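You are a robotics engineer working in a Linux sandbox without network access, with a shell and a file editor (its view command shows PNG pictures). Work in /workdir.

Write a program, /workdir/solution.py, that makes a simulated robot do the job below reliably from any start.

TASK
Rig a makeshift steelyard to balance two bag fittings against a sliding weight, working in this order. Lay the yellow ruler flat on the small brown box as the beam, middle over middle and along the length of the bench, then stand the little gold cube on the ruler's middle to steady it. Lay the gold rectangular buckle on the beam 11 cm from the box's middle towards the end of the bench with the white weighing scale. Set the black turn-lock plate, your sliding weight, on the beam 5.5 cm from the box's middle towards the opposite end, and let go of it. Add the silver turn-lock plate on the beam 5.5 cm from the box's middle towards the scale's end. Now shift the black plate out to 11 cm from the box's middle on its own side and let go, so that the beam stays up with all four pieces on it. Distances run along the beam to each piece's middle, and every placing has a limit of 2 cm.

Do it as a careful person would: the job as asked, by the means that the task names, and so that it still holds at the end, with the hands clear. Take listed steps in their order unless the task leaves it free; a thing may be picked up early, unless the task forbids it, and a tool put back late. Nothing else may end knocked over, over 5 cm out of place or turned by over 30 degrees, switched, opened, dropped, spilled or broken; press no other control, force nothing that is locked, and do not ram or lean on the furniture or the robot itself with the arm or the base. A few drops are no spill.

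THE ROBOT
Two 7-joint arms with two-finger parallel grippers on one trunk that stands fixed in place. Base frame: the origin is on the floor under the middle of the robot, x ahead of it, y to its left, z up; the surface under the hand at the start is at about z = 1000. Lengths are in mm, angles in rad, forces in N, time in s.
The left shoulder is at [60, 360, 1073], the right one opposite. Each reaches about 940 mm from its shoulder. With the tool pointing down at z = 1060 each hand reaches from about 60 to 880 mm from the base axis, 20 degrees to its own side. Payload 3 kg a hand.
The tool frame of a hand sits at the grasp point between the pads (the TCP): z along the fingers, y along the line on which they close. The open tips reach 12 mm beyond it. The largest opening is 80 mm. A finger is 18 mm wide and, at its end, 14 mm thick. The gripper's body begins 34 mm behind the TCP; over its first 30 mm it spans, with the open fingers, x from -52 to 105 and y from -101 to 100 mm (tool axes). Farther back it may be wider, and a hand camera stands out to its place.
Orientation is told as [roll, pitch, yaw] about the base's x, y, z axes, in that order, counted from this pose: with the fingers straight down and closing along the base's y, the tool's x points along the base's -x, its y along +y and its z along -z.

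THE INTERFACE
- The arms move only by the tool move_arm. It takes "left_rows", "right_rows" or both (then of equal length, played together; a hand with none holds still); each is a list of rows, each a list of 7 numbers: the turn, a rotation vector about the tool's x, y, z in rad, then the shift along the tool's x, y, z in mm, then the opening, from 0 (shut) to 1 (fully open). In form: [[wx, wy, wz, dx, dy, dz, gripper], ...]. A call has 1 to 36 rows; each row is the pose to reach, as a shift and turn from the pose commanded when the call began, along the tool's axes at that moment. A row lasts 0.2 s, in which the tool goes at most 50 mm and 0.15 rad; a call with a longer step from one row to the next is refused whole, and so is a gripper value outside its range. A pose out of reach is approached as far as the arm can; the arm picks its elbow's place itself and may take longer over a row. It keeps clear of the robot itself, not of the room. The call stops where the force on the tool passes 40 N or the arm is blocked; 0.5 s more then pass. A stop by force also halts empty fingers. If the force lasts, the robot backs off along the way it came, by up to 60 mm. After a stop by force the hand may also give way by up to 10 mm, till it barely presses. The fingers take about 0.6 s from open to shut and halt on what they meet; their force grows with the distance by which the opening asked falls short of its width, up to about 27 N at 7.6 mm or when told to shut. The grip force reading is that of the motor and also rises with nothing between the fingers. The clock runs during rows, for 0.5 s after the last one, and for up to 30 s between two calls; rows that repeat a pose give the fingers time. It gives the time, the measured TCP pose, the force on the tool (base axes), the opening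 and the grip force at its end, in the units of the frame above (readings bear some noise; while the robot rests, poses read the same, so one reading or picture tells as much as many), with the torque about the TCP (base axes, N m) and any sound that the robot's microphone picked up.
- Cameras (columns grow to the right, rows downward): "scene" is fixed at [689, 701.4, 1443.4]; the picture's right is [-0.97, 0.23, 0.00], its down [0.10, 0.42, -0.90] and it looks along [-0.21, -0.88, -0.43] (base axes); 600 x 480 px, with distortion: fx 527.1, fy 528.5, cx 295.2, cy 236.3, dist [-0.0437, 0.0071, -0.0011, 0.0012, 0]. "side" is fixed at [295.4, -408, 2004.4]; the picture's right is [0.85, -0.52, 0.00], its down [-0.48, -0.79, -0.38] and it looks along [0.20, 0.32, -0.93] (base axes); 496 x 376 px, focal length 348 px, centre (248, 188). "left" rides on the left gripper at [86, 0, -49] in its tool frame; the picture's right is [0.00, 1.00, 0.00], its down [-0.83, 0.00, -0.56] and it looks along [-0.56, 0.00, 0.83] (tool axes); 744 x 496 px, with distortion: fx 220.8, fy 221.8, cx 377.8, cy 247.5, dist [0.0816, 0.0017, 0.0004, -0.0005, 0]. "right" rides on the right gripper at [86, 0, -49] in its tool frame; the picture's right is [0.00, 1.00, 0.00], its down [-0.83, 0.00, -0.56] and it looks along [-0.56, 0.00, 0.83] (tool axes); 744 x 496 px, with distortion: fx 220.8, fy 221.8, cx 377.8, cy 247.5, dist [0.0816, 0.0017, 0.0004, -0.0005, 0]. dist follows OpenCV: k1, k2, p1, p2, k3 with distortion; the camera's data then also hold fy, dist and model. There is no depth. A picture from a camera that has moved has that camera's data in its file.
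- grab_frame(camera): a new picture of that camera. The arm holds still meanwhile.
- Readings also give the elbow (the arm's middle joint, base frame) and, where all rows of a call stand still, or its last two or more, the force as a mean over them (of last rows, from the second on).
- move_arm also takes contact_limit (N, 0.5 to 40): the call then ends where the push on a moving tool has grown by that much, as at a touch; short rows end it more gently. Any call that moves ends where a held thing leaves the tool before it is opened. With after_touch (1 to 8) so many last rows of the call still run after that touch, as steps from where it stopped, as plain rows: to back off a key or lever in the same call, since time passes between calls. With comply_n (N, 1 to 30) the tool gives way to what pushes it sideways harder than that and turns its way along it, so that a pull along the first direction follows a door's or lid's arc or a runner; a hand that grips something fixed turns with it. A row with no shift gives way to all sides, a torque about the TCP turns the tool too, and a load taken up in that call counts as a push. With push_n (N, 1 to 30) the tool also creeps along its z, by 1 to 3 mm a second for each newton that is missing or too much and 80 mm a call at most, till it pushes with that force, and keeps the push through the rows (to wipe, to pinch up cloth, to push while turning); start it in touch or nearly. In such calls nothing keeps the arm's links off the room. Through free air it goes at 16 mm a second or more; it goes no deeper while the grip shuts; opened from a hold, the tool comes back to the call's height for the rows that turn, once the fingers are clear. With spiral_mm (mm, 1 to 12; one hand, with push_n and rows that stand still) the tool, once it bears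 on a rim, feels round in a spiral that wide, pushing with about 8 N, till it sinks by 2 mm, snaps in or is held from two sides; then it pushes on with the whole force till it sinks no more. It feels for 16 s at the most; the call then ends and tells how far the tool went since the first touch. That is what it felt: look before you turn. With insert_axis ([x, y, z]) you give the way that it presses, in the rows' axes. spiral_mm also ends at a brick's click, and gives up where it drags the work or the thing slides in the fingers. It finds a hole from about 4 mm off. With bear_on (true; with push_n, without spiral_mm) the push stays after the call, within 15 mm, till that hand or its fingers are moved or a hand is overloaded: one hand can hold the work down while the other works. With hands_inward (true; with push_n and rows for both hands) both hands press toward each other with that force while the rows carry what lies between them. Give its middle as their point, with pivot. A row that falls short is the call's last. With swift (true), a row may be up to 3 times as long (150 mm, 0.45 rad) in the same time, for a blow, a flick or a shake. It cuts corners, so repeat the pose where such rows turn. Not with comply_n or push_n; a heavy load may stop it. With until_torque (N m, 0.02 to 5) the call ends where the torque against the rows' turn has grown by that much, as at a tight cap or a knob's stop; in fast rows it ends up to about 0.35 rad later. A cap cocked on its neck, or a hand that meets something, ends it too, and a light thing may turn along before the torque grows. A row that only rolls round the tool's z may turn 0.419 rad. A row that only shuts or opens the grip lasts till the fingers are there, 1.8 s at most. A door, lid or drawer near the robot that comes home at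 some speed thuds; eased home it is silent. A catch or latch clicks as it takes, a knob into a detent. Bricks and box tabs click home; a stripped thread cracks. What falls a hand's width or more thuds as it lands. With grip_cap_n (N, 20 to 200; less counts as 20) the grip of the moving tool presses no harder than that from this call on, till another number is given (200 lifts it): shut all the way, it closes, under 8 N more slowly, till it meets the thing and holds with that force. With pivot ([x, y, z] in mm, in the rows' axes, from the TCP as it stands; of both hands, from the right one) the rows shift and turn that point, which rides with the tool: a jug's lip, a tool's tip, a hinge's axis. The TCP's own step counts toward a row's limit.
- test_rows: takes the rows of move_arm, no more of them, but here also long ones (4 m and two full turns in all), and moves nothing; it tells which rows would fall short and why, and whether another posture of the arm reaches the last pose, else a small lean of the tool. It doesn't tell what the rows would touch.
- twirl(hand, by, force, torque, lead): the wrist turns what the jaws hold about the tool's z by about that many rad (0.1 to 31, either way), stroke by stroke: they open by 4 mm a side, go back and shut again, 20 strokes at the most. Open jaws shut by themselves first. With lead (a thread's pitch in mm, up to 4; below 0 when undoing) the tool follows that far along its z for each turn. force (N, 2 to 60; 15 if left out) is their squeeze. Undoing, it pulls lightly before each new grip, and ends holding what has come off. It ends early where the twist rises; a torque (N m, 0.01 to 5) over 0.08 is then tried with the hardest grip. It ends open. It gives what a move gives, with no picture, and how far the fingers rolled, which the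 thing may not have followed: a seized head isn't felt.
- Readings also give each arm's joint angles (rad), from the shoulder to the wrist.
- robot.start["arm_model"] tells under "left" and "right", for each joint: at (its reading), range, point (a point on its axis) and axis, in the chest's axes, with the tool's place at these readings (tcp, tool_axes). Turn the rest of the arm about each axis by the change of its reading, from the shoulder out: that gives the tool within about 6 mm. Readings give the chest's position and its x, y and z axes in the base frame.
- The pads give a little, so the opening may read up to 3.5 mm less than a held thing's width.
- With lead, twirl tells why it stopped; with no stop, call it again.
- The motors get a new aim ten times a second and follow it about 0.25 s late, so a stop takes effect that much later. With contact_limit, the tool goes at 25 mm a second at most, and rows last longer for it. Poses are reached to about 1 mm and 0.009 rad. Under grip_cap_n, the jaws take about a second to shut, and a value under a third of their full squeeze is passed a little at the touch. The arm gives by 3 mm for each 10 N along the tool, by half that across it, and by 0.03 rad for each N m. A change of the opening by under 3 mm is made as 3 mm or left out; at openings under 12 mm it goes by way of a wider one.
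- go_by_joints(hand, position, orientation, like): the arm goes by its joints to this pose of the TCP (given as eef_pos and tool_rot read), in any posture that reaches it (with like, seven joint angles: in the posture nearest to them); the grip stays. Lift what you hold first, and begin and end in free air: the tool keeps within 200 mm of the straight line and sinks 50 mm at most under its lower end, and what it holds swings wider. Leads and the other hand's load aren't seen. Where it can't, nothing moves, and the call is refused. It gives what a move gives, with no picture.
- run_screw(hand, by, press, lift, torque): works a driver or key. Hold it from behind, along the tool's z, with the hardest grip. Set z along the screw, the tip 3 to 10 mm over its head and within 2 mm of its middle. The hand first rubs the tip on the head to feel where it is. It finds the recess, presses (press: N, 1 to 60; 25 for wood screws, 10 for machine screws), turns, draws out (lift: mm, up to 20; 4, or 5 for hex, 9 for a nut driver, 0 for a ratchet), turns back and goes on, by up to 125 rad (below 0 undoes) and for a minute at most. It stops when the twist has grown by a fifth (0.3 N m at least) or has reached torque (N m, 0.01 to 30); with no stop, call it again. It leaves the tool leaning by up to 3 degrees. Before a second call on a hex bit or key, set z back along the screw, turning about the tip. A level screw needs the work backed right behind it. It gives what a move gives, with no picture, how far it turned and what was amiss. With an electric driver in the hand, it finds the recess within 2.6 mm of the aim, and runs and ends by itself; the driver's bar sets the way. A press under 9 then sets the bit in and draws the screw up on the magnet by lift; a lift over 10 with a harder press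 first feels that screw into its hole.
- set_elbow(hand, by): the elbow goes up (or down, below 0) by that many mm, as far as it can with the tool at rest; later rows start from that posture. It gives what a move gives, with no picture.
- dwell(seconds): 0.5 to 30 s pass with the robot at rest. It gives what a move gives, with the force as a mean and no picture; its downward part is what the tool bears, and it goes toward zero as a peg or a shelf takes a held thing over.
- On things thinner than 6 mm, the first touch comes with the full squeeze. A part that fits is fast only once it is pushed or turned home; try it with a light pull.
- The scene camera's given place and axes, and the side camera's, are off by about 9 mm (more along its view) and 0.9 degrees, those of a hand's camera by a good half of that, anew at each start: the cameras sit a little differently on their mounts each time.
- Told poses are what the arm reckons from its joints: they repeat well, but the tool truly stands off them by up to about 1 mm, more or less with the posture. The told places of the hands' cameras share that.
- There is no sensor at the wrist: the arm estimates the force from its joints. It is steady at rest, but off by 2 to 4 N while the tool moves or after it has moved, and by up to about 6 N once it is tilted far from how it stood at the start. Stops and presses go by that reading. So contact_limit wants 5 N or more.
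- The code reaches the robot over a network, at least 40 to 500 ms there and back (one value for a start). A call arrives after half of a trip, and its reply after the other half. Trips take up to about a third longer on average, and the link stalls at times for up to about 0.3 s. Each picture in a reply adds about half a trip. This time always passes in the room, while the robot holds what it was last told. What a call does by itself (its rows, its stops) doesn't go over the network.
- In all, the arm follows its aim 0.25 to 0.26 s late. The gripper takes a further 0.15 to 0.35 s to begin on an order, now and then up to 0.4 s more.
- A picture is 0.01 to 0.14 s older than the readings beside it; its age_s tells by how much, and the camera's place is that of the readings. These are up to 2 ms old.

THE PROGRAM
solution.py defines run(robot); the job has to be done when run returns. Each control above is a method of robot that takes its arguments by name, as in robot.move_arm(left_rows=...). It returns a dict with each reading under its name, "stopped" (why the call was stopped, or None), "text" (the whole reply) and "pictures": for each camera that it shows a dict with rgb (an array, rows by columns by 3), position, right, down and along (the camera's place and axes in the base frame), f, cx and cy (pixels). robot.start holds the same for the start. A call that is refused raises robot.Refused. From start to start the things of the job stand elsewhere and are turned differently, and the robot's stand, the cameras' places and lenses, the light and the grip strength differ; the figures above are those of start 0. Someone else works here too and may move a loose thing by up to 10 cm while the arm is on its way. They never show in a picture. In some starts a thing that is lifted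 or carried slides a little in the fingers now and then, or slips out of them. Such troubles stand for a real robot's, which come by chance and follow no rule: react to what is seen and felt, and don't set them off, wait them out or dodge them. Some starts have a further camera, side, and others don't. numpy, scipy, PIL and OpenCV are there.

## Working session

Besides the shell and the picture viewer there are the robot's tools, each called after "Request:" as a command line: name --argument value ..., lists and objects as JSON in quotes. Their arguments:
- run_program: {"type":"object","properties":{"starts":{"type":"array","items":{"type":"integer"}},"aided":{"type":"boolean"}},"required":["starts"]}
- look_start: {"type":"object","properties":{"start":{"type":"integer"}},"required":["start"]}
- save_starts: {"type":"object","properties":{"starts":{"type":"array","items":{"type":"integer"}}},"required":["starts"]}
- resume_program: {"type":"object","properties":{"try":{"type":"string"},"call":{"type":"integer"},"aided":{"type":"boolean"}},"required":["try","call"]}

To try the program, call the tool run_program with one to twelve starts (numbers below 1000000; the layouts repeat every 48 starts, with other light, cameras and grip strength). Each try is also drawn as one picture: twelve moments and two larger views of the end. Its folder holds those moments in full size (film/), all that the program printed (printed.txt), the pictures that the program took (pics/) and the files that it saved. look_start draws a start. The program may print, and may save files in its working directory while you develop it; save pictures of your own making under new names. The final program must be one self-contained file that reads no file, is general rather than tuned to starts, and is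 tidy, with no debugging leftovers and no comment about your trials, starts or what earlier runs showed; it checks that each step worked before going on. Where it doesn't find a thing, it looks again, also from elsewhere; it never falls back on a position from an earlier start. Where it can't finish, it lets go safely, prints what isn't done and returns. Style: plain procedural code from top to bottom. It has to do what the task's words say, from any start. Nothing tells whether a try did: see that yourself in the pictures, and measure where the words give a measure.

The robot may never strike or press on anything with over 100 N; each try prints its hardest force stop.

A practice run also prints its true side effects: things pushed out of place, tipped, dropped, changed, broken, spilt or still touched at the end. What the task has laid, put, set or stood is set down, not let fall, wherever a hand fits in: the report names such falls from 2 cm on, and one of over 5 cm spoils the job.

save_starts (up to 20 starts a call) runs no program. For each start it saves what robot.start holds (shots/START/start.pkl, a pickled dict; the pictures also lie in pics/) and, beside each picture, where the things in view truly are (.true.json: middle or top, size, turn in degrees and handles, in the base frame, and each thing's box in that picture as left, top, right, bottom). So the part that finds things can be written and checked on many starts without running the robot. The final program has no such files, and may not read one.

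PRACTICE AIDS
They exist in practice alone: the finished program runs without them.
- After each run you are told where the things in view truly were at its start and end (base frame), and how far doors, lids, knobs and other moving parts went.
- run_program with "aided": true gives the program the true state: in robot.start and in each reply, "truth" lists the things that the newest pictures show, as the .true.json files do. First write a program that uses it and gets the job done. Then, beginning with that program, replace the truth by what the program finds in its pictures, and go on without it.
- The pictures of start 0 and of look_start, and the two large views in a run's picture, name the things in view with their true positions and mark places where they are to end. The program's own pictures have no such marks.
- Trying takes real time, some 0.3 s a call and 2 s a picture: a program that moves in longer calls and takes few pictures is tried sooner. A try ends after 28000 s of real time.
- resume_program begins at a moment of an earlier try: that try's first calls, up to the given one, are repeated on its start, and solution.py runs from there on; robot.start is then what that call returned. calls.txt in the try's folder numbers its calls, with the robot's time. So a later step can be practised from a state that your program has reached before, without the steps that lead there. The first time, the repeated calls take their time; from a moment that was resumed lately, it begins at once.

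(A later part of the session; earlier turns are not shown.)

```bash
cd /workdir; cat dev/p5_job.py dev/p9_debug.py; cat build.sh
```

```text
# ---------------------------------------------------------------- looking

def look(hand):
    """A view from a hand's camera. Open fingers also tell how that camera sits on its mount."""
    picture = robot.grab_frame(camera=hand)["pictures"][hand]
    origin, axes, opening = reading(hand, "eef_pos"), measured_axes(hand), float(reading(hand, "width"))
    mounts = state["mounts"][hand]
    if not mounts or opening > FULL_OPENING - 1 and len(mounts) < 4:
        mounts.append(calibrate(picture, origin, axes))
    _, offset, turn = best_first(mounts)[0]
    view = view_of(picture, origin + axes @ offset, axes @ turn)
    own_blocks = np.array(finger_blocks(opening) + [HAND_BLOCKS[0]]) + [[-1.5, -1.5, -1.5], [1.5, 1.5, -1]]
    return with_colours(with_solids(view, [(origin, axes, own_blocks)]))


def look_at(point, yaw, height):
    """A view of a point with the tool at this yaw and height over it, by a hand that gets there; or None."""
    for hand in sorted(HANDS, key=lambda hand: hand != state["hand"]):
        wanted = np.r_[point[:3] - 25 * heading(yaw) + [0, 0, height], yaw, 0]
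        wanted[2] = max(wanted[2], safe_height(wanted) + 20)
        pose = within_wrist_range(hand, within_reach(hand, wanted))
        if pose is None or OUTWARD[hand] * pose[1] < -220:
            continue
        if np.linalg.norm(pose[:3] - wanted[:3]) < 40 or OUTWARD[hand] * pose[1] >= 0:
            bring(hand, pose)
            return look(hand)
    return None


def locate(view, name, near, radius, fallen=False):
    """Note a thing's place if a view shows it near a point. Tells whether it does."""
    found = sightings(view, name, near, radius, fallen) if view else []
    if found:
        places[name] = found[0][1]
    return bool(found)


def middle_of(view):
    """The point of the bench at the middle of a view."""
    return view["origin"] + view["axes"][:, 2] * (state["bench"] - view["origin"][2]) / view["axes"][2, 2]


def find(name, near):
    """Look for a thing from one side after another, first around a point and then all over the bench."""
    front = state["along"] - QUARTER
    around = [(near[:2], turn, 200) for turn in (0, 1.3, -1.3, 2.4, -2.4)]
    all_over = [((x, y), 0, 230) for y in (-450, -150, 150, 400) for x in (500, 750)]
    for point, turn, height in around + all_over:
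        point = np.r_[point, state["bench"]]
        if locate(look_at(point, front + turn, height), name, point, 280, True):
            rough = places[name]
            side = nearest_angle(rough[3] + QUARTER, front, np.pi) if name == "ruler" else front + turn
            if locate(look_at(rough, side, 150 if name == "ruler" else 120), name, rough, 130, True):
                return
    raise Stuck(f"the {name} was not found")


def survey():
    """Map the bench, and find the box, the ruler and the four pieces."""
    views = []
    for hand, number in itertools.product(HANDS, range(len(LOOKOUTS))):
        bring(hand, lookout(hand, number))
        views.append(look(hand))
    map_bench(views)
    for name in SIZE:
        found = best_first((fit - np.linalg.norm(place[:3] - view["origin"]) / 1500, place)
                           for view in views for fit, place in sightings(view, name, middle_of(view), 330))
        if found:
            places[name] = found[0][1]
        else:
            find(name, places.get("box", middle_of(views[-1])))
        if name == "box":
            map_ends(views)
    tell_plates_apart(views)


def stays_put(hand, name, slack):
    """Look at a thing from where the hand is, and note its place. Tells whether it has not been moved."""
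    view, before = look(hand), places[name]
    if not locate(view, name, before, 130):
        return None if not is_missing(view, name) else False
    moved = places[name] - before
    if name == "ruler" and abs(moved[:3] @ heading(before[3])) < 20:
        # Seen along its length, the ruler's ends tell less than they did from the side.
        moved[:3] -= heading(before[3]) * (moved[:3] @ heading(before[3]))
    moved[3] = nearest_angle(moved[3], 0, QUARTER if name == "cube" else np.pi)
    places[name] = before + moved
    return np.linalg.norm(moved[:3]) < slack and abs(moved[3]) < 0.2


def inspect_beam():
    """Look at the box from the front, and note where it is and what lies on it."""
    view = look_at(shifted(places["box"], [0, 0, SIZE["box"][2]]), state["along"] - QUARTER, 85)
    expected = ["box"] + [name for name in SIZE if is_raised(places[name])]
    for name in [name for name in expected if not locate(view, name, places[name], 60)]:
        find(name, places[name])


# ---------------------------------------------------------------- carrying

def is_held(grip):
    width = reading(grip["hand"], "width")
    return not has_slipped() and (abs(width - grip["width"]) < 3 if grip["width"] else width > 3)


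def pick_up(grip, just_seen):
    """Take a thing with a grip and lift it clear. Tells whether the fingers closed on it."""
    name, hand = grip["name"], grip["hand"]
    if not bring(hand, way_out(grip, pose_for(grip, places[name]))[-1], grip["opening"]):
        return False
    if not (stays_put(hand, name, 15) or just_seen):
        return False
    place = places[name]
    if grip_cost(grip, place, obstacles(places, name), 2) == np.inf:
        return False
    pose, *back = way_out(grip, pose_for(grip, place))
    down = follow(hand, back[-1:], 10) and feel_along(hand, back[::-1] + [shifted(pose, [0, 0, 0 if grip["lift"] else 3])], 5)
    if down and not grip["lift"]:
        feel_along(hand, [shifted(pose, [0, 0, -5])], 1)
        down = state["aim"][hand][2] < pose[2] + 2.5
    if down and (just_seen or stays_put(hand, name, 8) is not False):
        places[name] = place
        set_fingers(hand, max(0, (grip["width"] or 0) - 5))
        if is_held(grip):
            pose = state["aim"][hand]
            points = skin([block_of(name)]) @ axes_of(place).T + place[:3]
            state["held"] = dict(grip, skin=(points - pose[:3]) @ tool_axes(pose), origin=place,
                                 height=grip["height"] + pose[2] - pose_for(grip, place)[2])
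            return True
    set_fingers(hand, grip["opening"])
    follow(hand, back, 12)
    return False


def set_down(goal):
    """Carry the thing in the hand to a place and let go of it there. Tells whether that worked."""
    held = state["held"]
    name, hand = held["name"], held["hand"]
    pose, *back = way_out(held, pose_for(held, goal))
    via = None
    if is_raised(goal) and is_raised(places[name]):
        back = back[:1]
    elif is_raised(goal):
        across = heading(state["along"] + QUARTER)
        via = pose[:3] + across * (100 if (places[name] - goal)[:3] @ across > -40 else -100)
    if not travel(hand, back[-1], held, via) or not is_held(held):
        return False
    on_box = name == "ruler" and is_raised(goal)
    places[name] = shifted(goal, back[-1][:3] - pose[:3])
    if on_box and stays_put(hand, "box", 8) is False:
        return False
    feel_along(hand, back[::-1] + [shifted(pose, [0, 0, 1.2])], 3)
    places[name] = shifted(goal, state["aim"][hand][:3] - pose[:3])
    if not is_held(held):
        return False
    if state["aim"][hand][2] > pose[2] + 8 or on_box and stays_put(hand, "box", 8) is False:
        follow(hand, back, 12)
        return False
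    set_fingers(hand, held["opening"])
    state["held"], places[name] = None, goal
    follow(hand, way_out(held, pose)[1:], 10)
    return True


def carry(grip, goal, just_seen):
    """Move a thing to a place; where that fails, put it back or find where it fell. Tells whether it was taken."""
    name, hand = grip["name"], grip["hand"]
    if not pick_up(grip, just_seen):
        return False
    origin = places[name]
    back = way_out(grip, state["aim"][hand])[1:]
    follow(hand, back[:1] if is_raised(goal) and is_raised(origin) else back, 12)
    state["fallen"].discard(name)
    if is_held(grip) and set_down(goal):
        return True
    if is_held(grip) and set_down(origin * [1, 1, 1, 1, 0, 0]):
        find("box", places["box"])
        return True
    if is_held(grip):
        raise Stuck(f"the {name} could not be set down")
    state["held"] = None
    state["fallen"].add(name)
    near = state["aim"][hand]
    places[name] = np.r_[near[:2], state["bench"], origin[3], 0, 0]
    set_fingers(hand, grip["opening"])
    follow(hand, way_out(grip, near)[1:], 12)
    find(name, near)
    return True


def let_go():
    """Lower what is still held until it rests on something, and open the fingers."""
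    held = state["held"]
    if held:
        hand, pose = held["hand"], state["aim"][held["hand"]]
        feel_along(hand, [np.r_[pose[:2], state["bench"] + held["height"], pose[3:]]], 3)
        set_fingers(hand, held["opening"])
        follow(hand, way_out(held, state["aim"][hand])[1:], 10)


# ---------------------------------------------------------------- the job

def is_in_place(name, distance):
    goal = goal_places(name, distance, places)[0][0]
    along, across, up = (places[name][:3] - goal[:3]) @ turn_z(state["along"])
    square = name != "ruler" or abs(nearest_angle(places[name][3] - goal[3], 0, np.pi)) < 0.08
    return (abs(along) < 11 and abs(across) < 9 and abs(up) < 2 and square and not places[name][4:].any()
            and name not in state["fallen"])


def open_steps():
    """The steps still to do. The black plate's first place only counts till the silver plate is on."""
    if not is_in_place(*STEPS[0]):
        return list(STEPS)
    steps = STEPS[:3] + STEPS[4:] if is_in_place(*STEPS[4]) else STEPS
    return [step for step in steps if not is_in_place(*step)]


def next_carry(name, distance):
    """The carry that serves a step. Before the ruler is laid, pieces that it would shut in are moved."""
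    if name == "ruler":
        for piece, piece_distance in STEPS[4:0:-1]:
            grip, goal, is_stop = plan_carry(piece, piece_distance, False)
            if is_stop and grip:
                return grip, goal
    return plan_carry(name, distance, name != "ruler")[:2]


def rig_steelyard():
    survey()
    just_seen = None
    for _ in range(30):
        steps = open_steps()
        if not steps:
            return
        grip, goal = next_carry(*steps[0])
        name = grip["name"] if grip else steps[0][0]
        if grip and carry(grip, goal, name == just_seen):
            just_seen = None
            if is_raised(places["ruler"]):
                inspect_beam()
        elif grip or name != just_seen:
            before = places[name]
            find(name, before)
            just_seen = name if np.linalg.norm(places[name][:3] - before[:3]) < 8 else None
        else:
            raise Stuck(f"neither hand can get at the {name}")
    raise Stuck("too many carries went wrong")


def run(the_robot):
    global robot
    robot = the_robot
    places.clear()
    state.update(reply=robot.start, bench=1000.0, along=QUARTER, ends=[], held=None, fallen=set(), hand="left",
                 opening=dict.fromkeys(HANDS, FULL_OPENING), mounts={hand: [] for hand in HANDS})
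    state.update(aim={hand: measured_pose(hand) for hand in HANDS}, axes={hand: measured_axes(hand) for hand in HANDS})
    try:
        rig_steelyard()
        print("Done: the beam is up with all four pieces in their places.")
    except (Stuck, robot.Refused) as reason:
        let_go()
        steps = open_steps() if len(places) == len(SIZE) else STEPS
        print(f"Not finished, as {reason}. Not done:", ", ".join(f"{name} at {distance} mm" for name, distance in steps))
    for hand in HANDS:
        park(hand)


# ================================================================ DEV ONLY
import pickle, time, traceback
LOG, _T = [], {}
def _say(*a): print('%6.1f' % state['reply']['time'], *a, file=open('dbg.txt', 'a'))
def _note(r):
    m = {'ruler': 'ruler', 'small brown box': 'box', 'letter die': 'cube', 'buckle': 'buckle'}; pl = iter(PLATES)
    for t in r.get("truth") or []:
        n = m.get(t['name']) or (next(pl) if t['name'] == 'turn-lock plate' else None)
        if n: _T[n] = np.array([*t['centre'][:2], t['foot_top_z'][0], np.radians(t['yaw']), t['tilt'], t['centre'][2]])
def _p(n):
    if n not in places: return n + ' ?'
    p = places[n]; s = '%s (%d %d %d y%d' % (n, *p[:3].round(), np.degrees(p[3])) + (' p%d r%d)' % tuple(np.degrees(p[4:])) if p[4:].any() else ')')
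    if n in _T:
        t = _T[n]; e = p[:3] - t[:3]; a = np.degrees(nearest_angle(p[3] - t[3], 0, QUARTER if n == 'cube' else np.pi))
        s += ' err %d %d %d a%d' % (*e.round(), round(a)) + (' TILT %d' % t[4] if t[4] > 2 else '') + (' BIG' if np.abs(e).max() > 6 or abs(a) > 8 else '')
    return s
class _Robot:
    def __init__(self, r): self.r, self.start, self.Refused = r, r.start, r.Refused
    def move_arm(self, **k):
        r = self.r.move_arm(**k); _note(r)
        if r['stopped'] and not k.get('contact_limit') or 'left the tool' in (r['stopped'] or ''): _say('   STOP', r['stopped'][:90])
        return r
    def grab_frame(self, camera):
        r = self.r.grab_frame(camera=camera); _note(r); p = dict(r['pictures'][camera]); p['rgb'] = cv2.imencode('.png', p['rgb'])[1]
        LOG.append(dict(tag=[f.name for f in traceback.extract_stack() if f.name in ('survey', 'find', 'pick_up', 'set_down', 'inspect_beam')], hand=camera, pic=p, truth=dict(_T), places=dict(places), pose=measured_pose(camera), axes=measured_axes(camera), width=float(reading(camera, 'width')), time=state['reply']['time']))
        return r
def _wrap(fname, after, before=None):
    f = globals()[fname]
    def g(*a, **k):
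        if before: before(*a, **k)
        t0 = time.time(); r = f(*a, **k); state['dt'] = time.time() - t0
        if after: after(r, *a, **k)
        return r
    globals()[fname] = g
def _g(g): return '%s %s turn %d lean %d off %d lift %d' % (g['name'], g['hand'], np.degrees(g['turn']), round(np.degrees(g['lean'])), g['offset'], g['lift'])
_wrap('sightings', lambda r, *a, **k: state.update(fit=r[0][0] if r else 0))
_wrap('survey', lambda r: _say('survey %.0fs' % state['dt'], '; '.join(map(_p, SIZE)), 'along %.1f' % np.degrees(state['along']), [round(w[1] - places['box'][1] - 200 * np.sign(w[1])) for w, _ in state['ends']], [int(w) for w in state['whiteness'].values()], [np.round([m[0] for m in ms], 2) for ms in state['mounts'].values()]))
_wrap('locate', lambda r, v, n, *a, **k: _say('     #%d see' % (len(LOG) - 1), _p(n) if r else n + ' NONE', 'fit %.2f' % state['fit'], '%.1fs' % state['dt']))
_wrap('stays_put', lambda r, h, n, s: r or _say('   stays_put', n, r))
_wrap('find', None, lambda n, near: _say('  FIND', n, near[:3].round(), 'true', _T.get(n, np.zeros(6)).round(1)))
_wrap('next_carry', lambda r, n, d: _say('PLAN %.0fs' % state['dt'], n, d, '->', _g(r[0]) if r[0] else None, r[1][:4].round(1) if r[0] else ''))
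_wrap('pick_up', lambda r, g, j: _say('  pick', r, 'w %.1f' % reading(g['hand'], 'width'), 'h %.1f' % (state['held']['height'] - g['height']) if r else '', _p(g['name'])))
_wrap('set_down', lambda r, goal: _say('  set', r))
_wrap('set_fingers', None, lambda h, o: state['held'] and _say('   release', _p(state['held']['name']), 'ruler tilt', _T.get('ruler', [0] * 5)[4]))
_wrap('travel', lambda r, h, goal, *a, **k: r or _say('   TRAVEL SHORT', h, measured_pose(h).round(2), goal.round(2)))
_run = run
def run(r):
    try: _run(_Robot(r))
    finally:
        _say('END', '; '.join(map(_p, SIZE)))
        pickle.dump(dict(log=LOG, state={k: v for k, v in state.items() if k not in ('reply', 'held')}), open('log2.pkl', 'wb'))
#!/bin/sh
cd /workdir; cat dev/p1_head.py dev/p2_vision.py dev/p3_plan.py dev/p4_move.py dev/p5_job.py > dev/clean.py
if [ "$1" = clean ]; then cp dev/clean.py solution.py; else cat dev/clean.py dev/p9_debug.py > solution.py; fi
python -c "import solution" && wc -l solution.py
```

```bash
cd /workdir; cat runs/007_start6/dbg.txt | cut -c1-260; ls runs/007_start6
```

```text
  25.6 survey 30s box (671 0 1000 y90) err 1 0 0 a1; ruler (508 -363 1000 y90) err 0 1 0 a0; cube (728 -312 1000 y45) err 0 1 0 a-4; buckle (512 161 1000 y64) err -1 -1 0 a1; black plate (596 254 1000 y90) err 6 4 0 a1 BIG; silver plate (510 8 1000 y90) err 0 
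  25.6 PLAN 0s ruler 0 -> ruler right turn 180 lean 0 off 0 lift 0 [ 6.709e+02 -4.000e-01  1.070e+03  4.700e+00]
  41.3      #6 see ruler (508 -366 1000 y89) err 0 -2 0 a0 fit 0.72 0.3s
  49.7      #7 see ruler (508 -371 1000 y89) err 0 -7 0 a0 BIG fit 0.65 0.2s
  51.5   pick True w 33.1 h 0.3 ruler (508 -363 1000 y89) err 0 1 0 a0
  53.1    STOP stopped in row 11 (right hand): the held thing left the tool; the commanded pose is now th
  56.0    TRAVEL SHORT right [ 5.290e+02 -2.402e+02  1.072e+03 -5.200e-01  0.000e+00] [ 6.7093e+02 -4.0000e-01  1.1183e+03  1.5600e+00  0.0000e+00]
  56.0   set False
  58.5   FIND ruler [ 529. -240. 1072.] true [ 5.270e+02 -2.580e+02  1.000e+03 -7.000e-01  0.000e+00  1.001e+03]
  60.5      #8 see ruler (528 -257 1000 y142) err 1 1 0 a0 fit 0.78 2.0s
  65.8      #9 see ruler (528 -257 1000 y142) err 1 1 0 a1 fit 0.66 1.8s
  65.8 PLAN 0s ruler 0 -> ruler right turn 180 lean 0 off 0 lift 0 [ 6.709e+02 -4.000e-01  1.070e+03  4.700e+00]
  72.7      #10 see ruler (529 -260 1000 y141) err 2 -2 0 a0 fit 0.72 0.3s
  81.0      #11 see ruler (531 -261 1000 y141) err 4 -3 0 a0 fit 0.64 0.3s
  82.8   pick True w 33.1 h 0.3 ruler (527 -258 1000 y141) err 0 0 0 a0
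  90.9      #12 see box NONE fit 0.00 0.1s
  90.9    stays_put box None
  94.3      #13 see box NONE fit 0.00 0.2s
  94.3    stays_put box None
  94.3    release ruler (671 0 1071 y269) err -1 2 1 a0 ruler tilt 0.0
  97.7   set True
 102.4      #14 see box (671 1 1000 y90) err 1 1 0 a0 fit 0.49 0.1s
 102.4      #14 see ruler (673 -1 1070 y89) err 1 1 0 a-1 fit 0.61 0.2s
 102.4 PLAN 0s cube 0 -> cube right turn 270 lean 0 off 0 lift 4 [6.728e+02 7.000e-01 1.073e+03 1.600e+00]
 107.8      #15 see cube (728 -313 1000 y49) err 0 0 0 a1 fit 0.55 0.2s
 112.6      #16 see cube (730 -314 1000 y49) err 2 -1 0 a0 fit 0.60 0.2s
 114.6   pick True w 21.9 h 0.0 cube (728 -313 1000 y49) err 0 1 0 a1
 124.4    release cube (673 1 1074 y89) err -1 1 1 a0 ruler tilt 0.0
 127.6   set True
 129.6      #17 see box (671 1 1000 y89) err 1 1 0 a0 fit 0.57 0.2s
 129.6      #17 see ruler (673 -1 1070 y89) err 1 1 0 a-1 fit 0.53 0.2s
 129.6      #17 see cube (675 1 1073 y89) err 1 1 0 a0 fit 0.63 0.1s
 129.6 PLAN 0s buckle 110 -> buckle left turn 270 lean 0 off 0 lift 0 [ 674.3  110.7 1073.     1.6]
 139.4      #18 see buckle (514 161 1000 y64) err 1 -1 0 a1 fit 0.77 0.2s
 147.2      #19 see buckle (515 161 1000 y63) err 2 -1 0 a1 fit 0.67 0.3s
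 149.1   pick True w 44.2 h 0.1 buckle (514 161 1000 y64) err 1 -1 0 a1
 157.2    release buckle (674 111 1074 y89) err -1 1 0 a0 ruler tilt 0.0
 160.4   set True
 162.8      #20 see box (669 0 1000 y91) err -1 0 0 a1 fit 0.48 0.1s
 162.8      #20 see ruler (672 -1 1070 y90) err 0 1 0 a0 fit 0.64 0.2s
 162.8      #20 see cube (673 0 1073 y89) err -1 0 0 a0 fit 0.65 0.1s
 162.8      #20 see buckle (676 110 1073 y92) err 1 0 0 a3 fit 0.49 0.2s
 162.8 PLAN 0s black plate -55 -> black plate left turn 180 lean 0 off 0 lift 7 [ 672.6  -54.9 1073.     1.6]
 168.8      #21 see black plate (590 250 1000 y90) err 0 0 0 a1 fit 0.49 0.3s
 173.7      #22 see black plate (589 248 1000 y90) err -1 -2 0 a1 fit 0.41 0.4s
 175.7   pick True w 5.3 h 0.0 black plate (590 250 1000 y90) err 0 0 0 a1
 185.0    release black plate (673 -55 1074 y90) err 0 0 0 a0 ruler tilt 0.0
 188.2   set True
 193.2      #23 see box (670 1 1000 y90) err 0 1 0 a1 fit 0.49 0.1s
 193.2      #23 see ruler (673 -1 1070 y90) err 1 1 0 a0 fit 0.60 0.2s
 193.2      #23 see cube (674 1 1073 y89) err 0 1 0 a1 fit 0.62 0.1s
 193.2      #23 see buckle (672 110 1073 y89) err -3 0 0 a0 fit 0.46 0.2s
 193.2      #23 see black plate (675 -55 1073 y90) err 2 0 0 a1 fit 0.55 0.2s
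 193.2 PLAN 0s silver plate 55 -> silver plate left turn 180 lean 0 off 0 lift 7 [ 672.3   55.6 1073.     1.6]
 199.1      #24 see silver plate (510 8 1000 y88) err 0 -2 0 a-1 fit 0.52 0.4s
 204.2      #25 see silver plate (509 7 1000 y89) err -1 -3 0 a0 fit 0.46 0.5s
 206.1   pick True w 5.3 h 0.0 silver plate (510 8 1000 y88) err -1 -2 0 a0
 206.1    STOP stopped in row 4 (left hand): the held thing left the tool; the commanded pose is now the 
 210.6   FIND silver plate [ 511.    8. 1062.] true [ 511.    10.  1000.    -1.6    0.  1008. ]
 214.8      #26 see silver plate (514 10 1000 y88) err 3 0 0 a3 fit 0.47 1.1s
 217.6      #27 see silver plate (514 10 1000 y87) err 3 0 0 a2 fit 0.38 0.3s
 220.6      #28 see box (670 0 1000 y90) err 0 0 0 a1 fit 0.51 0.1s
 220.6      #28 see ruler (672 -1 1070 y90) err 0 1 0 a0 fit 0.66 0.2s
 220.6      #28 see cube (673 0 1073 y90) err -1 0 0 a1 fit 0.61 0.1s
 220.6      #28 see buckle (672 109 1073 y90) err -3 -1 0 a1 fit 0.47 0.2s
 220.6      #28 see black plate (675 -55 1073 y91) err 2 0 0 a1 fit 0.53 0.2s
 220.6 PLAN 0s silver plate 55 -> silver plate left turn 180 lean 0 off 0 lift 7 [ 672.2   55.1 1073.     1.6]
 226.6      #29 see silver plate (511 8 1000 y87) err 0 -2 0 a2 fit 0.53 0.3s
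 231.5      #30 see silver plate (511 8 1000 y88) err 0 -2 0 a2 fit 0.40 0.3s
 233.5   pick True w 5.3 h 0.0 silver plate (511 8 1000 y87) err 0 -2 0 a0
 235.1    STOP stopped in row 5 (left hand): the held thing left the tool; the commanded pose is now the 
 236.6    TRAVEL SHORT left [ 558.5    44.6  1092.2    -1.58   -0.  ] [ 672.19   55.11 1128.     -1.57    0.  ]
 236.6   set False
 239.8   FIND silver plate [ 558.   45. 1092.] true [ 532.    27.  1000.    -1.6    0.  1008. ]
 244.8      #31 see silver plate (532 26 1000 y88) err 0 -1 0 a0 fit 0.50 0.8s
 247.4      #32 see silver plate (531 27 1000 y88) err -1 0 0 a0 fit 0.56 0.3s
 250.1      #33 see box (670 0 1000 y90) err 0 0 0 a1 fit 0.51 0.2s
 250.1      #33 see ruler (673 -1 1070 y89) err 1 1 0 a0 fit 0.68 0.2s
 250.1      #33 see cube (673 0 1073 y89) err -1 0 0 a0 fit 0.60 0.1s
 250.1      #33 see buckle (673 110 1073 y91) err -2 0 0 a2 fit 0.49 0.2s
 250.1      #33 see black plate (674 -55 1073 y90) err 1 0 0 a0 fit 0.55 0.2s
 250.1 PLAN 0s silver plate 55 -> silver plate left turn 270 lean 0 off 0 lift 7 [ 672.6   55.4 1073.     1.6]
 254.0      #34 see silver plate (534 27 1000 y90) err 2 0 0 a2 fit 0.47 0.3s
 258.9      #35 see silver plate NONE fit 0.00 0.3s
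 258.9    stays_put silver plate None
 260.9   pick True w 21.4 h 0.0 silver plate (534 27 1000 y90) err 2 0 -1 a2
 268.2    release silver plate (673 55 1074 y89) err 3 -1 -1 a2 ruler tilt 0.0
 271.4   set True
 273.6      #36 see box (670 0 1000 y90) err 0 0 0 a1 fit 0.54 0.1s
 273.6      #36 see ruler (672 -1 1070 y90) err 0 1 0 a0 fit 0.57 0.2s
 273.6      #36 see cube (674 0 1073 y89) err 0 0 0 a1 fit 0.61 0.1s
 273.6      #36 see buckle (675 110 1073 y91) err 0 0 0 a2 fit 0.46 0.2s
 273.6      #36 see black plate (674 -55 1073 y92) err 1 0 0 a2 fit 0.58 0.2s
 273.6      #36 see silver plate (671 57 1073 y88) err 1 1 0 a1 fit 0.50 0.2s
 273.6 PLAN 0s black plate -110 -> black plate right turn 0 lean 0 off 0 lift 7 [ 672.6 -109.8 1073.     1.6]
 285.7      #37 see black plate (673 -53 1073 y89) err 0 2 0 a-1 fit 0.65 0.5s
 289.6      #38 see black plate (674 -52 1073 y89) err 1 3 0 a0 fit 0.46 0.5s
 291.7   pick True w 5.3 h 0.0 black plate (673 -53 1073 y89) err -1 2 0 a0
 295.7    release black plate (673 -110 1074 y90) err 0 2 0 a0 ruler tilt 0.0
 298.9   set True
 303.9      #39 see box (671 1 1000 y89) err 1 1 0 a0 fit 0.44 0.1s
 303.9      #39 see ruler (673 -1 1070 y89) err 1 1 0 a0 fit 0.58 0.2s
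 303.9      #39 see cube (674 1 1073 y90) err 0 1 0 a1 fit 0.59 0.1s
 303.9      #39 see buckle (677 110 1073 y90) err 2 0 0 a1 fit 0.47 0.2s
 303.9      #39 see black plate (674 -113 1073 y90) err 1 -1 0 a1 fit 0.54 0.1s
 303.9      #39 see silver plate (671 57 1073 y87) err 1 1 0 a0 fit 0.65 0.2s
 310.2 END box (671 1 1000 y89) err 1 1 0 a0; ruler (673 -1 1070 y89) err 1 1 0 a0; cube (674 1 1073 y90) err 0 1 0 a1; buckle (677 110 1073 y90) err 2 0 0 a1; black plate (674 -113 1073 y90) err 1 -1 0 a1; silver plate (671 57 1073 y87) err 1 1 0 a0
calls.txt
dbg.txt
film
film.png
log2.pkl
pics
printed.txt
solution.py
```

Request:
run_program --starts '[0,2,3,5,7,9,10,12]' --aided true

```text
start 0: the program ran to its end; ended at 323 s after 118 calls; force stops 0; side effects: none; picture: runs/008_start0/film.png
truly, at the start (base frame, mm): ruler middle [533.0, -433.0, 1001.0], turned -90.0 degrees; small brown box middle [670.0, 0.0, 1035.0], turned -90.0 degrees; letter die middle [824.0, -87.0, 1011.0], turned -48.0 degrees; buckle middle [688.0, 155.0, 1002.0], turned -46.0 degrees; turn-lock plate middle [590.0, 250.0, 1008.0], turned -90.0 degrees; turn-lock plate middle [510.0, 10.0, 1008.0], turned -90.0 degrees
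truly, at the end (base frame, mm): ruler middle [673.0, 3.0, 1071.0], turned 90.0 degrees; small brown box middle [670.0, 0.0, 1035.0], turned -90.0 degrees; letter die middle [674.0, 2.0, 1084.0], turned 0.0 degrees; buckle middle [672.0, 110.0, 1075.0], turned -90.0 degrees; turn-lock plate middle [675.0, -111.0, 1081.0], turned -89.0 degrees; turn-lock plate middle [674.0, 59.0, 1081.0], turned -89.0 degrees; eyelet box middle [735.0, 650.0, 1170.0], turned -87.0 degrees; zip stop box middle [735.0, 650.0, 1126.0], turned -93.0 degrees; counting scale pan middle [708.0, 670.0, 1099.0], slid to 0.5 (shut -2.0, open 12.0)
truly, parts that move: counting scale tare key slides from 0 (shut) to 2 (open) mm: -0 at the start, -0 to -0 on the way, -0 at the end; sample key slides from 0 (shut) to 2 (open) mm: -0 at the start, -0 to -0 on the way, -0 at the end; counting scale pan slides from -2 (shut) to 12 (open) mm: 0.5 at the start, 0.5 to 0.5 on the way, 0.5 at the end
Done: the beam is up with all four pieces in their places.

start 2: the program ran to its end; ended at 293 s after 129 calls; force stops 0; side effects: none; picture: runs/008_start2/film.png
truly, at the start (base frame, mm): ruler middle [560.0, -223.0, 1001.0], turned -90.0 degrees; small brown box middle [670.0, -100.0, 1035.0], turned -90.0 degrees; letter die middle [469.0, -205.0, 1011.0], turned -144.0 degrees; buckle middle [625.0, -3.0, 1002.0], turned 113.0 degrees; turn-lock plate middle [590.0, 150.0, 1008.0], turned -90.0 degrees; turn-lock plate middle [510.0, -90.0, 1008.0], turned -90.0 degrees; counting scale tare key middle [553.0, 438.0, 1050.0], slid to -0.0 (shut 0.0, open 2.0); sample key middle [553.0, 466.0, 1050.0], slid to -0.0 (shut 0.0, open 2.0)
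truly, at the end (base frame, mm): ruler middle [669.0, -99.0, 1071.0], turned -90.0 degrees; small brown box middle [670.0, -100.0, 1035.0], turned -90.0 degrees; letter die middle [669.0, -99.0, 1084.0], turned -90.0 degrees; buckle middle [669.0, 9.0, 1075.0], turned 90.0 degrees; turn-lock plate middle [671.0, -212.0, 1081.0], turned -90.0 degrees; turn-lock plate middle [671.0, -45.0, 1081.0], turned -90.0 degrees
truly, parts that move: counting scale tare key slides from 0 (shut) to 2 (open) mm: -0 at the start, -0 to -0 on the way, -0 at the end; sample key slides from 0 (shut) to 2 (open) mm: -0 at the start, -0 to -0 on the way, -0 at the end; counting scale pan slides from -2 (shut) to 12 (open) mm: 0.5 at the start, 0.5 to 0.5 on the way, 0.5 at the end
Done: the beam is up with all four pieces in their places.

start 3: the program ran to its end; ended at 338 s after 139 calls; force stops 0; side effects: none; picture: runs/008_start3/film.png
truly, at the start (base frame, mm): ruler middle [662.0, -225.0, 1001.0], turned -90.0 degrees; small brown box middle [720.0, 0.0, 1035.0], turned -90.0 degrees; letter die middle [840.0, -27.0, 1011.0], turned -81.0 degrees; buckle middle [813.0, 56.0, 1002.0], turned -55.0 degrees; turn-lock plate middle [640.0, 250.0, 1008.0], turned -90.0 degrees; turn-lock plate middle [560.0, 10.0, 1008.0], turned -90.0 degrees; counting scale tare key middle [603.0, 538.0, 1050.0], slid to -0.0 (shut 0.0, open 2.0); sample key middle [603.0, 566.0, 1050.0], slid to -0.0 (shut 0.0, open 2.0)
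truly, at the end (base frame, mm): ruler middle [718.0, -1.0, 1071.0], turned -90.0 degrees; small brown box middle [720.0, 0.0, 1035.0], turned -90.0 degrees; letter die middle [721.0, 1.0, 1084.0], turned -89.0 degrees; buckle middle [717.0, 110.0, 1075.0], turned -90.0 degrees; turn-lock plate middle [721.0, -111.0, 1081.0], turned -89.0 degrees; turn-lock plate middle [717.0, 58.0, 1081.0], turned -90.0 degrees
truly, parts that move: counting scale tare key slides from 0 (shut) to 2 (open) mm: -0 at the start, -0 to -0 on the way, -0 at the end; sample key slides from 0 (shut) to 2 (open) mm: -0 at the start, -0 to -0 on the way, -0 at the end; counting scale pan slides from -2 (shut) to 12 (open) mm: 0.5 at the start, 0.5 to 0.5 on the way, 0.5 at the end
Done: the beam is up with all four pieces in their places.

start 5: the program ran to its end; ended at 302 s after 128 calls; force stops 0; side effects: none; picture: runs/008_start5/film.png
truly, at the start (base frame, mm): ruler middle [668.0, -412.0, 1001.0], turned -90.0 degrees; small brown box middle [720.0, 50.0, 1035.0], turned -90.0 degrees; letter die middle [530.0, -81.0, 1011.0], turned 172.0 degrees; buckle middle [689.0, 130.0, 1002.0], turned -179.0 degrees; turn-lock plate middle [640.0, 300.0, 1008.0], turned -90.0 degrees; turn-lock plate middle [560.0, 60.0, 1008.0], turned -90.0 degrees; parcel tape roll middle [670.0, -700.0, 1072.0], turned 91.0 degrees
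truly, at the end (base frame, mm): ruler middle [719.0, 53.0, 1071.0], turned 90.0 degrees; small brown box middle [720.0, 50.0, 1035.0], turned -90.0 degrees; letter die middle [719.0, 49.0, 1084.0], turned 180.0 degrees; buckle middle [721.0, 158.0, 1075.0], turned 89.0 degrees; turn-lock plate middle [718.0, -61.0, 1081.0], turned -91.0 degrees; turn-lock plate middle [719.0, 104.0, 1081.0], turned -91.0 degrees; parcel tape roll middle [670.0, -700.0, 1072.0], turned 91.0 degrees
truly, parts that move: counting scale tare key slides from 0 (shut) to 2 (open) mm: -0 at the start, -0 to -0 on the way, -0 at the end; sample key slides from 0 (shut) to 2 (open) mm: -0 at the start, -0 to -0 on the way, -0 at the end; counting scale pan slides from -2 (shut) to 12 (open) mm: 0.5 at the start, 0.5 to 0.5 on the way, 0.5 at the end
Done: the beam is up with all four pieces in their places.

start 7: the program ran to its end; ended at 317 s after 145 calls; force stops 0; side effects: none; picture: runs/008_start7/film.png
truly, at the start (base frame, mm): ruler middle [774.0, -253.0, 1001.0], turned -90.0 degrees; small brown box middle [670.0, -50.0, 1035.0], turned -90.0 degrees; letter die middle [743.0, -26.0, 1011.0], turned -158.0 degrees; buckle middle [720.0, 201.0, 1002.0], turned 11.0 degrees; turn-lock plate middle [590.0, 200.0, 1008.0], turned -90.0 degrees; turn-lock plate middle [510.0, -40.0, 1008.0], turned -90.0 degrees; counting scale tare key middle [553.0, 488.0, 1050.0], slid to -0.0 (shut 0.0, open 2.0); sample key middle [553.0, 516.0, 1050.0], slid to -0.0 (shut 0.0, open 2.0); eyelet box middle [735.0, 600.0, 1170.0], turned -87.0 degrees; zip stop box middle [735.0, 600.0, 1126.0], turned -93.0 degrees; counting scale pan middle [708.0,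 620.0, 1099.0], slid to 0.5 (shut -2.0, open 12.0); order sheet middle [970.0, -320.0, 1000.0], its own corners [[892.0, -485.0, 1000.0], [1099.0, -448.0, 1000.0], [1048.0, -156.0, 1000.0], [841.0, -192.0, 1000.0]], 100% lying open
truly, at the end (base frame, mm): ruler middle [670.0, -50.0, 1071.0], turned -92.0 degrees; small brown box middle [670.0, -50.0, 1035.0], turned -90.0 degrees; letter die middle [670.0, -50.0, 1084.0], turned -91.0 degrees; buckle middle [675.0, 62.0, 1075.0], turned -91.0 degrees; turn-lock plate middle [668.0, -161.0, 1081.0], turned -92.0 degrees; turn-lock plate middle [672.0, 6.0, 1081.0], turned -92.0 degrees; eyelet box middle [735.0, 600.0, 1170.0], turned -87.0 degrees; counting scale pan middle [708.0, 620.0, 1099.0], slid to 0.5 (shut -2.0, open 12.0); zip stop box middle [735.0, 600.0, 1126.0], turned -93.0 degrees; counting scale middle [680.0, 620.0, 1040.0], turned -90.0 degrees
truly, parts that move: counting scale tare key slides from 0 (shut) to 2 (open) mm: -0 at the start, -0 to -0 on the way, -0 at the end; sample key slides from 0 (shut) to 2 (open) mm: -0 at the start, -0 to -0 on the way, -0 at the end; counting scale pan slides from -2 (shut) to 12 (open) mm: 0.5 at the start, 0.5 to 0.5 on the way, 0.5 at the end
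Done: the beam is up with all four pieces in their places.

start 9: the program ran to its end; ended at 400 s after 168 calls; force stops 0; side effects: none; picture: runs/008_start9/film.png
truly, at the start (base frame, mm): ruler middle [606.0, -528.0, 1001.0], turned -90.0 degrees; small brown box middle [670.0, -50.0, 1035.0], turned -90.0 degrees; letter die middle [605.0, -182.0, 1011.0], turned 72.0 degrees; buckle middle [716.0, 146.0, 1002.0], turned 136.0 degrees; turn-lock plate middle [590.0, 200.0, 1008.0], turned -90.0 degrees; turn-lock plate middle [510.0, -40.0, 1008.0], turned -90.0 degrees
truly, at the end (base frame, mm): ruler middle [673.0, -52.0, 1071.0], turned 89.0 degrees; small brown box middle [670.0, -50.0, 1035.0], turned -90.0 degrees; letter die middle [675.0, -50.0, 1084.0], turned 89.0 degrees; buckle middle [677.0, 62.0, 1075.0], turned 89.0 degrees; turn-lock plate middle [673.0, -162.0, 1081.0], turned -91.0 degrees; turn-lock plate middle [675.0, 5.0, 1081.0], turned -91.0 degrees; counting scale middle [680.0, 620.0, 1040.0], turned -90.0 degrees
truly, parts that move: counting scale tare key slides from 0 (shut) to 2 (open) mm: -0 at the start, -0 to -0 on the way, -0 at the end; sample key slides from 0 (shut) to 2 (open) mm: -0 at the start, -0 to -0 on the way, -0 at the end; counting scale pan slides from -2 (shut) to 12 (open) mm: 0.5 at the start, 0.5 to 0.5 on the way, 0.5 at the end
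Done: the beam is up with all four pieces in their places.

start 10: the program ran to its end; ended at 352 s after 162 calls; force stops 0; side effects: none; picture: runs/008_start10/film.png
truly, at the start (base frame, mm): ruler middle [660.0, -241.0, 1001.0], turned -90.0 degrees; small brown box middle [720.0, 0.0, 1035.0], turned -90.0 degrees; letter die middle [612.0, -364.0, 1011.0], turned -142.0 degrees; buckle middle [548.0, -50.0, 1002.0], turned 169.0 degrees; turn-lock plate middle [640.0, 250.0, 1008.0], turned -90.0 degrees; turn-lock plate middle [560.0, 10.0, 1008.0], turned -90.0 degrees; counting scale tare key middle [603.0, 538.0, 1050.0], slid to -0.0 (shut 0.0, open 2.0); sample key middle [603.0, 566.0, 1050.0], slid to -0.0 (shut 0.0, open 2.0)
truly, at the end (base frame, mm): ruler middle [721.0, 1.0, 1071.0], turned -90.0 degrees; small brown box middle [720.0, 0.0, 1035.0], turned -90.0 degrees; letter die middle [720.0, 0.0, 1084.0], turned -90.0 degrees; buckle middle [719.0, 110.0, 1075.0], turned -90.0 degrees; turn-lock plate middle [721.0, -112.0, 1081.0], turned -91.0 degrees; turn-lock plate middle [721.0, 55.0, 1081.0], turned -90.0 degrees
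truly, parts that move: counting scale tare key slides from 0 (shut) to 2 (open) mm: -0 at the start, -0 to -0 on the way, -0 at the end; sample key slides from 0 (shut) to 2 (open) mm: -0 at the start, -0 to -0 on the way, -0 at the end; counting scale pan slides from -2 (shut) to 12 (open) mm: 0.5 at the start, 0.5 to 0.5 on the way, 0.5 at the end
Done: the beam is up with all four pieces in their places.

start 12: the program ran to its end; ended at 333 s after 139 calls; force stops 0; side effects: none; picture: runs/008_start12/film.png
truly, at the start (base frame, mm): ruler middle [626.0, -269.0, 1001.0], turned -90.0 degrees; small brown box middle [670.0, 0.0, 1035.0], turned -90.0 degrees; letter die middle [801.0, -26.0, 1011.0], turned 104.0 degrees; buckle middle [472.0, 206.0, 1002.0], turned -35.0 degrees; turn-lock plate middle [590.0, 250.0, 1008.0], turned -90.0 degrees; turn-lock plate middle [510.0, 10.0, 1008.0], turned -90.0 degrees; counting scale tare key middle [553.0, 538.0, 1050.0], slid to -0.0 (shut 0.0, open 2.0); sample key middle [553.0, 566.0, 1050.0], slid to -0.0 (shut 0.0, open 2.0); order sheet middle [970.0, -270.0, 1000.0], its own corners [[892.0, -435.0, 1000.0], [1099.0, -398.0, 1000.0], [1048.0, -106.0, 1000.0], [841.0, -142.0, 1000.0]], 100% lying open; eyelet box middle [735.0, 650.0, 1170.0], turned -87.0 degrees; zip stop box middle [735.0, 650.0, 1126.0], turned -93.0 degrees; counting scale pan middle [708.0, 670.0, 1099.0], slid to 0.5 (shut -2.0, open 12.0)
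truly, at the end (base frame, mm): ruler middle [671.0, 3.0, 1071.0], turned -91.0 degrees; small brown box middle [670.0, 0.0, 1035.0], turned -90.0 degrees; letter die middle [670.0, 0.0, 1084.0], turned -1.0 degrees; buckle middle [673.0, 114.0, 1075.0], turned -90.0 degrees; turn-lock plate middle [672.0, -109.0, 1081.0], turned -90.0 degrees; turn-lock plate middle [674.0, 59.0, 1081.0], turned -90.0 degrees
truly, parts that move: counting scale tare key slides from 0 (shut) to 2 (open) mm: -0 at the start, -0 to -0 on the way, -0 at the end; sample key slides from 0 (shut) to 2 (open) mm: -0 at the start, -0 to -0 on the way, -0 at the end; counting scale pan slides from -2 (shut) to 12 (open) mm: 0.5 at the start, 0.5 to 0.5 on the way, 0.5 at the end
Done: the beam is up with all four pieces in their places.
```

```bash
cd /workdir; cat > dev/dbg.sh <<'EOF'
#!/bin/sh
# usage: dbg.sh run  -> anomalies
for d in runs/$1_start*; do echo "== $d"; grep -E "BIG|FIND|STOP|SHORT|TILT|False|NONE" $d/dbg.txt | grep -v "see box NONE" | sed -e 's/stopped in row [0-9]* //' -e 's/; the commanded.*//' | awk '/survey/{n=split($0,a,";"); s=""; for(i=1;i<=n;i++) if (a[i]~/BIG/) s=s a[i]; print "  survey:", substr(s,1,200); next} {print substr($0,1,150)}'; done
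EOF
chmod +x dev/dbg.sh; dev/dbg.sh 008
```

```text
== runs/008_start0
 103.6      #9 see ruler NONE fit 0.00 0.4s
== runs/008_start10
 274.4      #30 see silver plate NONE fit 0.00 0.4s
== runs/008_start12
== runs/008_start2
  94.0      #9 see ruler NONE fit 0.00 0.4s
== runs/008_start3
  27.8   FIND buckle [ 719.    1. 1000.] true [ 8.130e+02  5.600e+01  1.000e+03 -1.000e+00  0.000e+00  1.002e+03]
  34.2      #6 see buckle NONE fit 0.00 0.5s
  38.7      #7 see buckle (812 58 1000 y114) err -1 2 0 a-11 BIG fit 0.37 0.5s
 114.2      #12 see ruler (662 -214 1000 y90) err 0 11 0 a1 BIG fit 0.56 0.6s
 271.0      #26 see silver plate NONE fit 0.00 0.4s
== runs/008_start5
  63.8      #7 see buckle NONE fit 0.00 0.1s
 241.7      #23 see silver plate NONE fit 0.00 0.4s
== runs/008_start7
  48.4      #6 see cube NONE fit 0.00 0.2s
  48.4   pick False w 39.9  cube (743 -25 1000 y22) err 0 1 0 a0
  48.4   FIND cube [ 743.  -25. 1000.] true [ 743.   -26.  1000.    -2.8    0.  1011. ]
  50.7      #7 see cube NONE fit 0.00 0.2s
  63.9      #10 see cube NONE fit 0.00 0.1s
 215.4    STOP (right hand): the held thing left the tool
 218.5    TRAVEL SHORT right [ 5.7390e+02 -5.8500e+01  1.0931e+03  1.5400e+00 -1.0000e-02] [ 669.86 -104.51 1128.      1.55    0.  ]
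 218.5   set False
 221.5   FIND black plate [ 574.  -58. 1093.] true [ 578.   -22.  1000.    -1.6    0.  1008. ]
 245.1      #28 see black plate NONE fit 0.00 0.5s
== runs/008_start9
  survey:  black plate (598 194 1000 y87) err 8 -6 0 a-2 BIG
  50.9      #6 see buckle (734 203 1000 y141) err 0 -9 0 a-2 BIG fit 0.67 0.8s
  50.9    stays_put buckle False
  50.9   pick False w 54.1  buckle (734 203 1000 y141) err 0 -9 0 a-2 BIG
  50.9   FIND buckle [ 734.  203. 1000.] true [ 734.   212.  1000.     2.5    0.  1002. ]
 102.4      #12 see ruler (606 -539 1000 y90) err 0 -11 0 a0 BIG fit 0.48 0.4s
 105.0    STOP (right hand): the held thing left the tool
 109.2   FIND ruler [ 606. -528. 1043.] true [ 606.  -528.  1000.    -1.6    0.  1001. ]
 137.0      #16 see ruler (606 -538 1000 y89) err 0 -10 0 a0 BIG fit 0.50 0.4s
 142.3    STOP (right hand): the held thing left the tool
 146.6    TRAVEL SHORT right [ 5.8690e+02 -2.7360e+02  1.0712e+03  1.1000e-01 -0.0000e+00] [ 672.54  -52.34 1118.3     1.57    0.  ]
 146.6   set False
 149.9   FIND ruler [ 587. -274. 1071.] true [ 5.860e+02 -2.950e+02  1.000e+03 -1.000e-01  0.000e+00  1.001e+03]
 165.5      #19 see ruler (593 -296 1000 y174) err 7 -1 0 a0 BIG fit 0.70 0.3s
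 174.1      #20 see ruler (596 -296 1000 y174) err 10 -1 0 a0 BIG fit 0.46 0.4s
 176.7    STOP (right hand): the held thing left the tool
 181.3   FIND ruler [ 586. -295. 1072.] true [ 5.870e+02 -2.950e+02  1.000e+03 -1.000e-01  0.000e+00  1.001e+03]
 197.2      #23 see ruler (594 -297 1000 y173) err 7 -2 0 a0 BIG fit 0.68 0.6s
 206.0      #24 see ruler (596 -297 1000 y173) err 9 -2 0 a0 BIG fit 0.49 0.4s
 319.2      #35 see black plate NONE fit 0.00 0.4s
```

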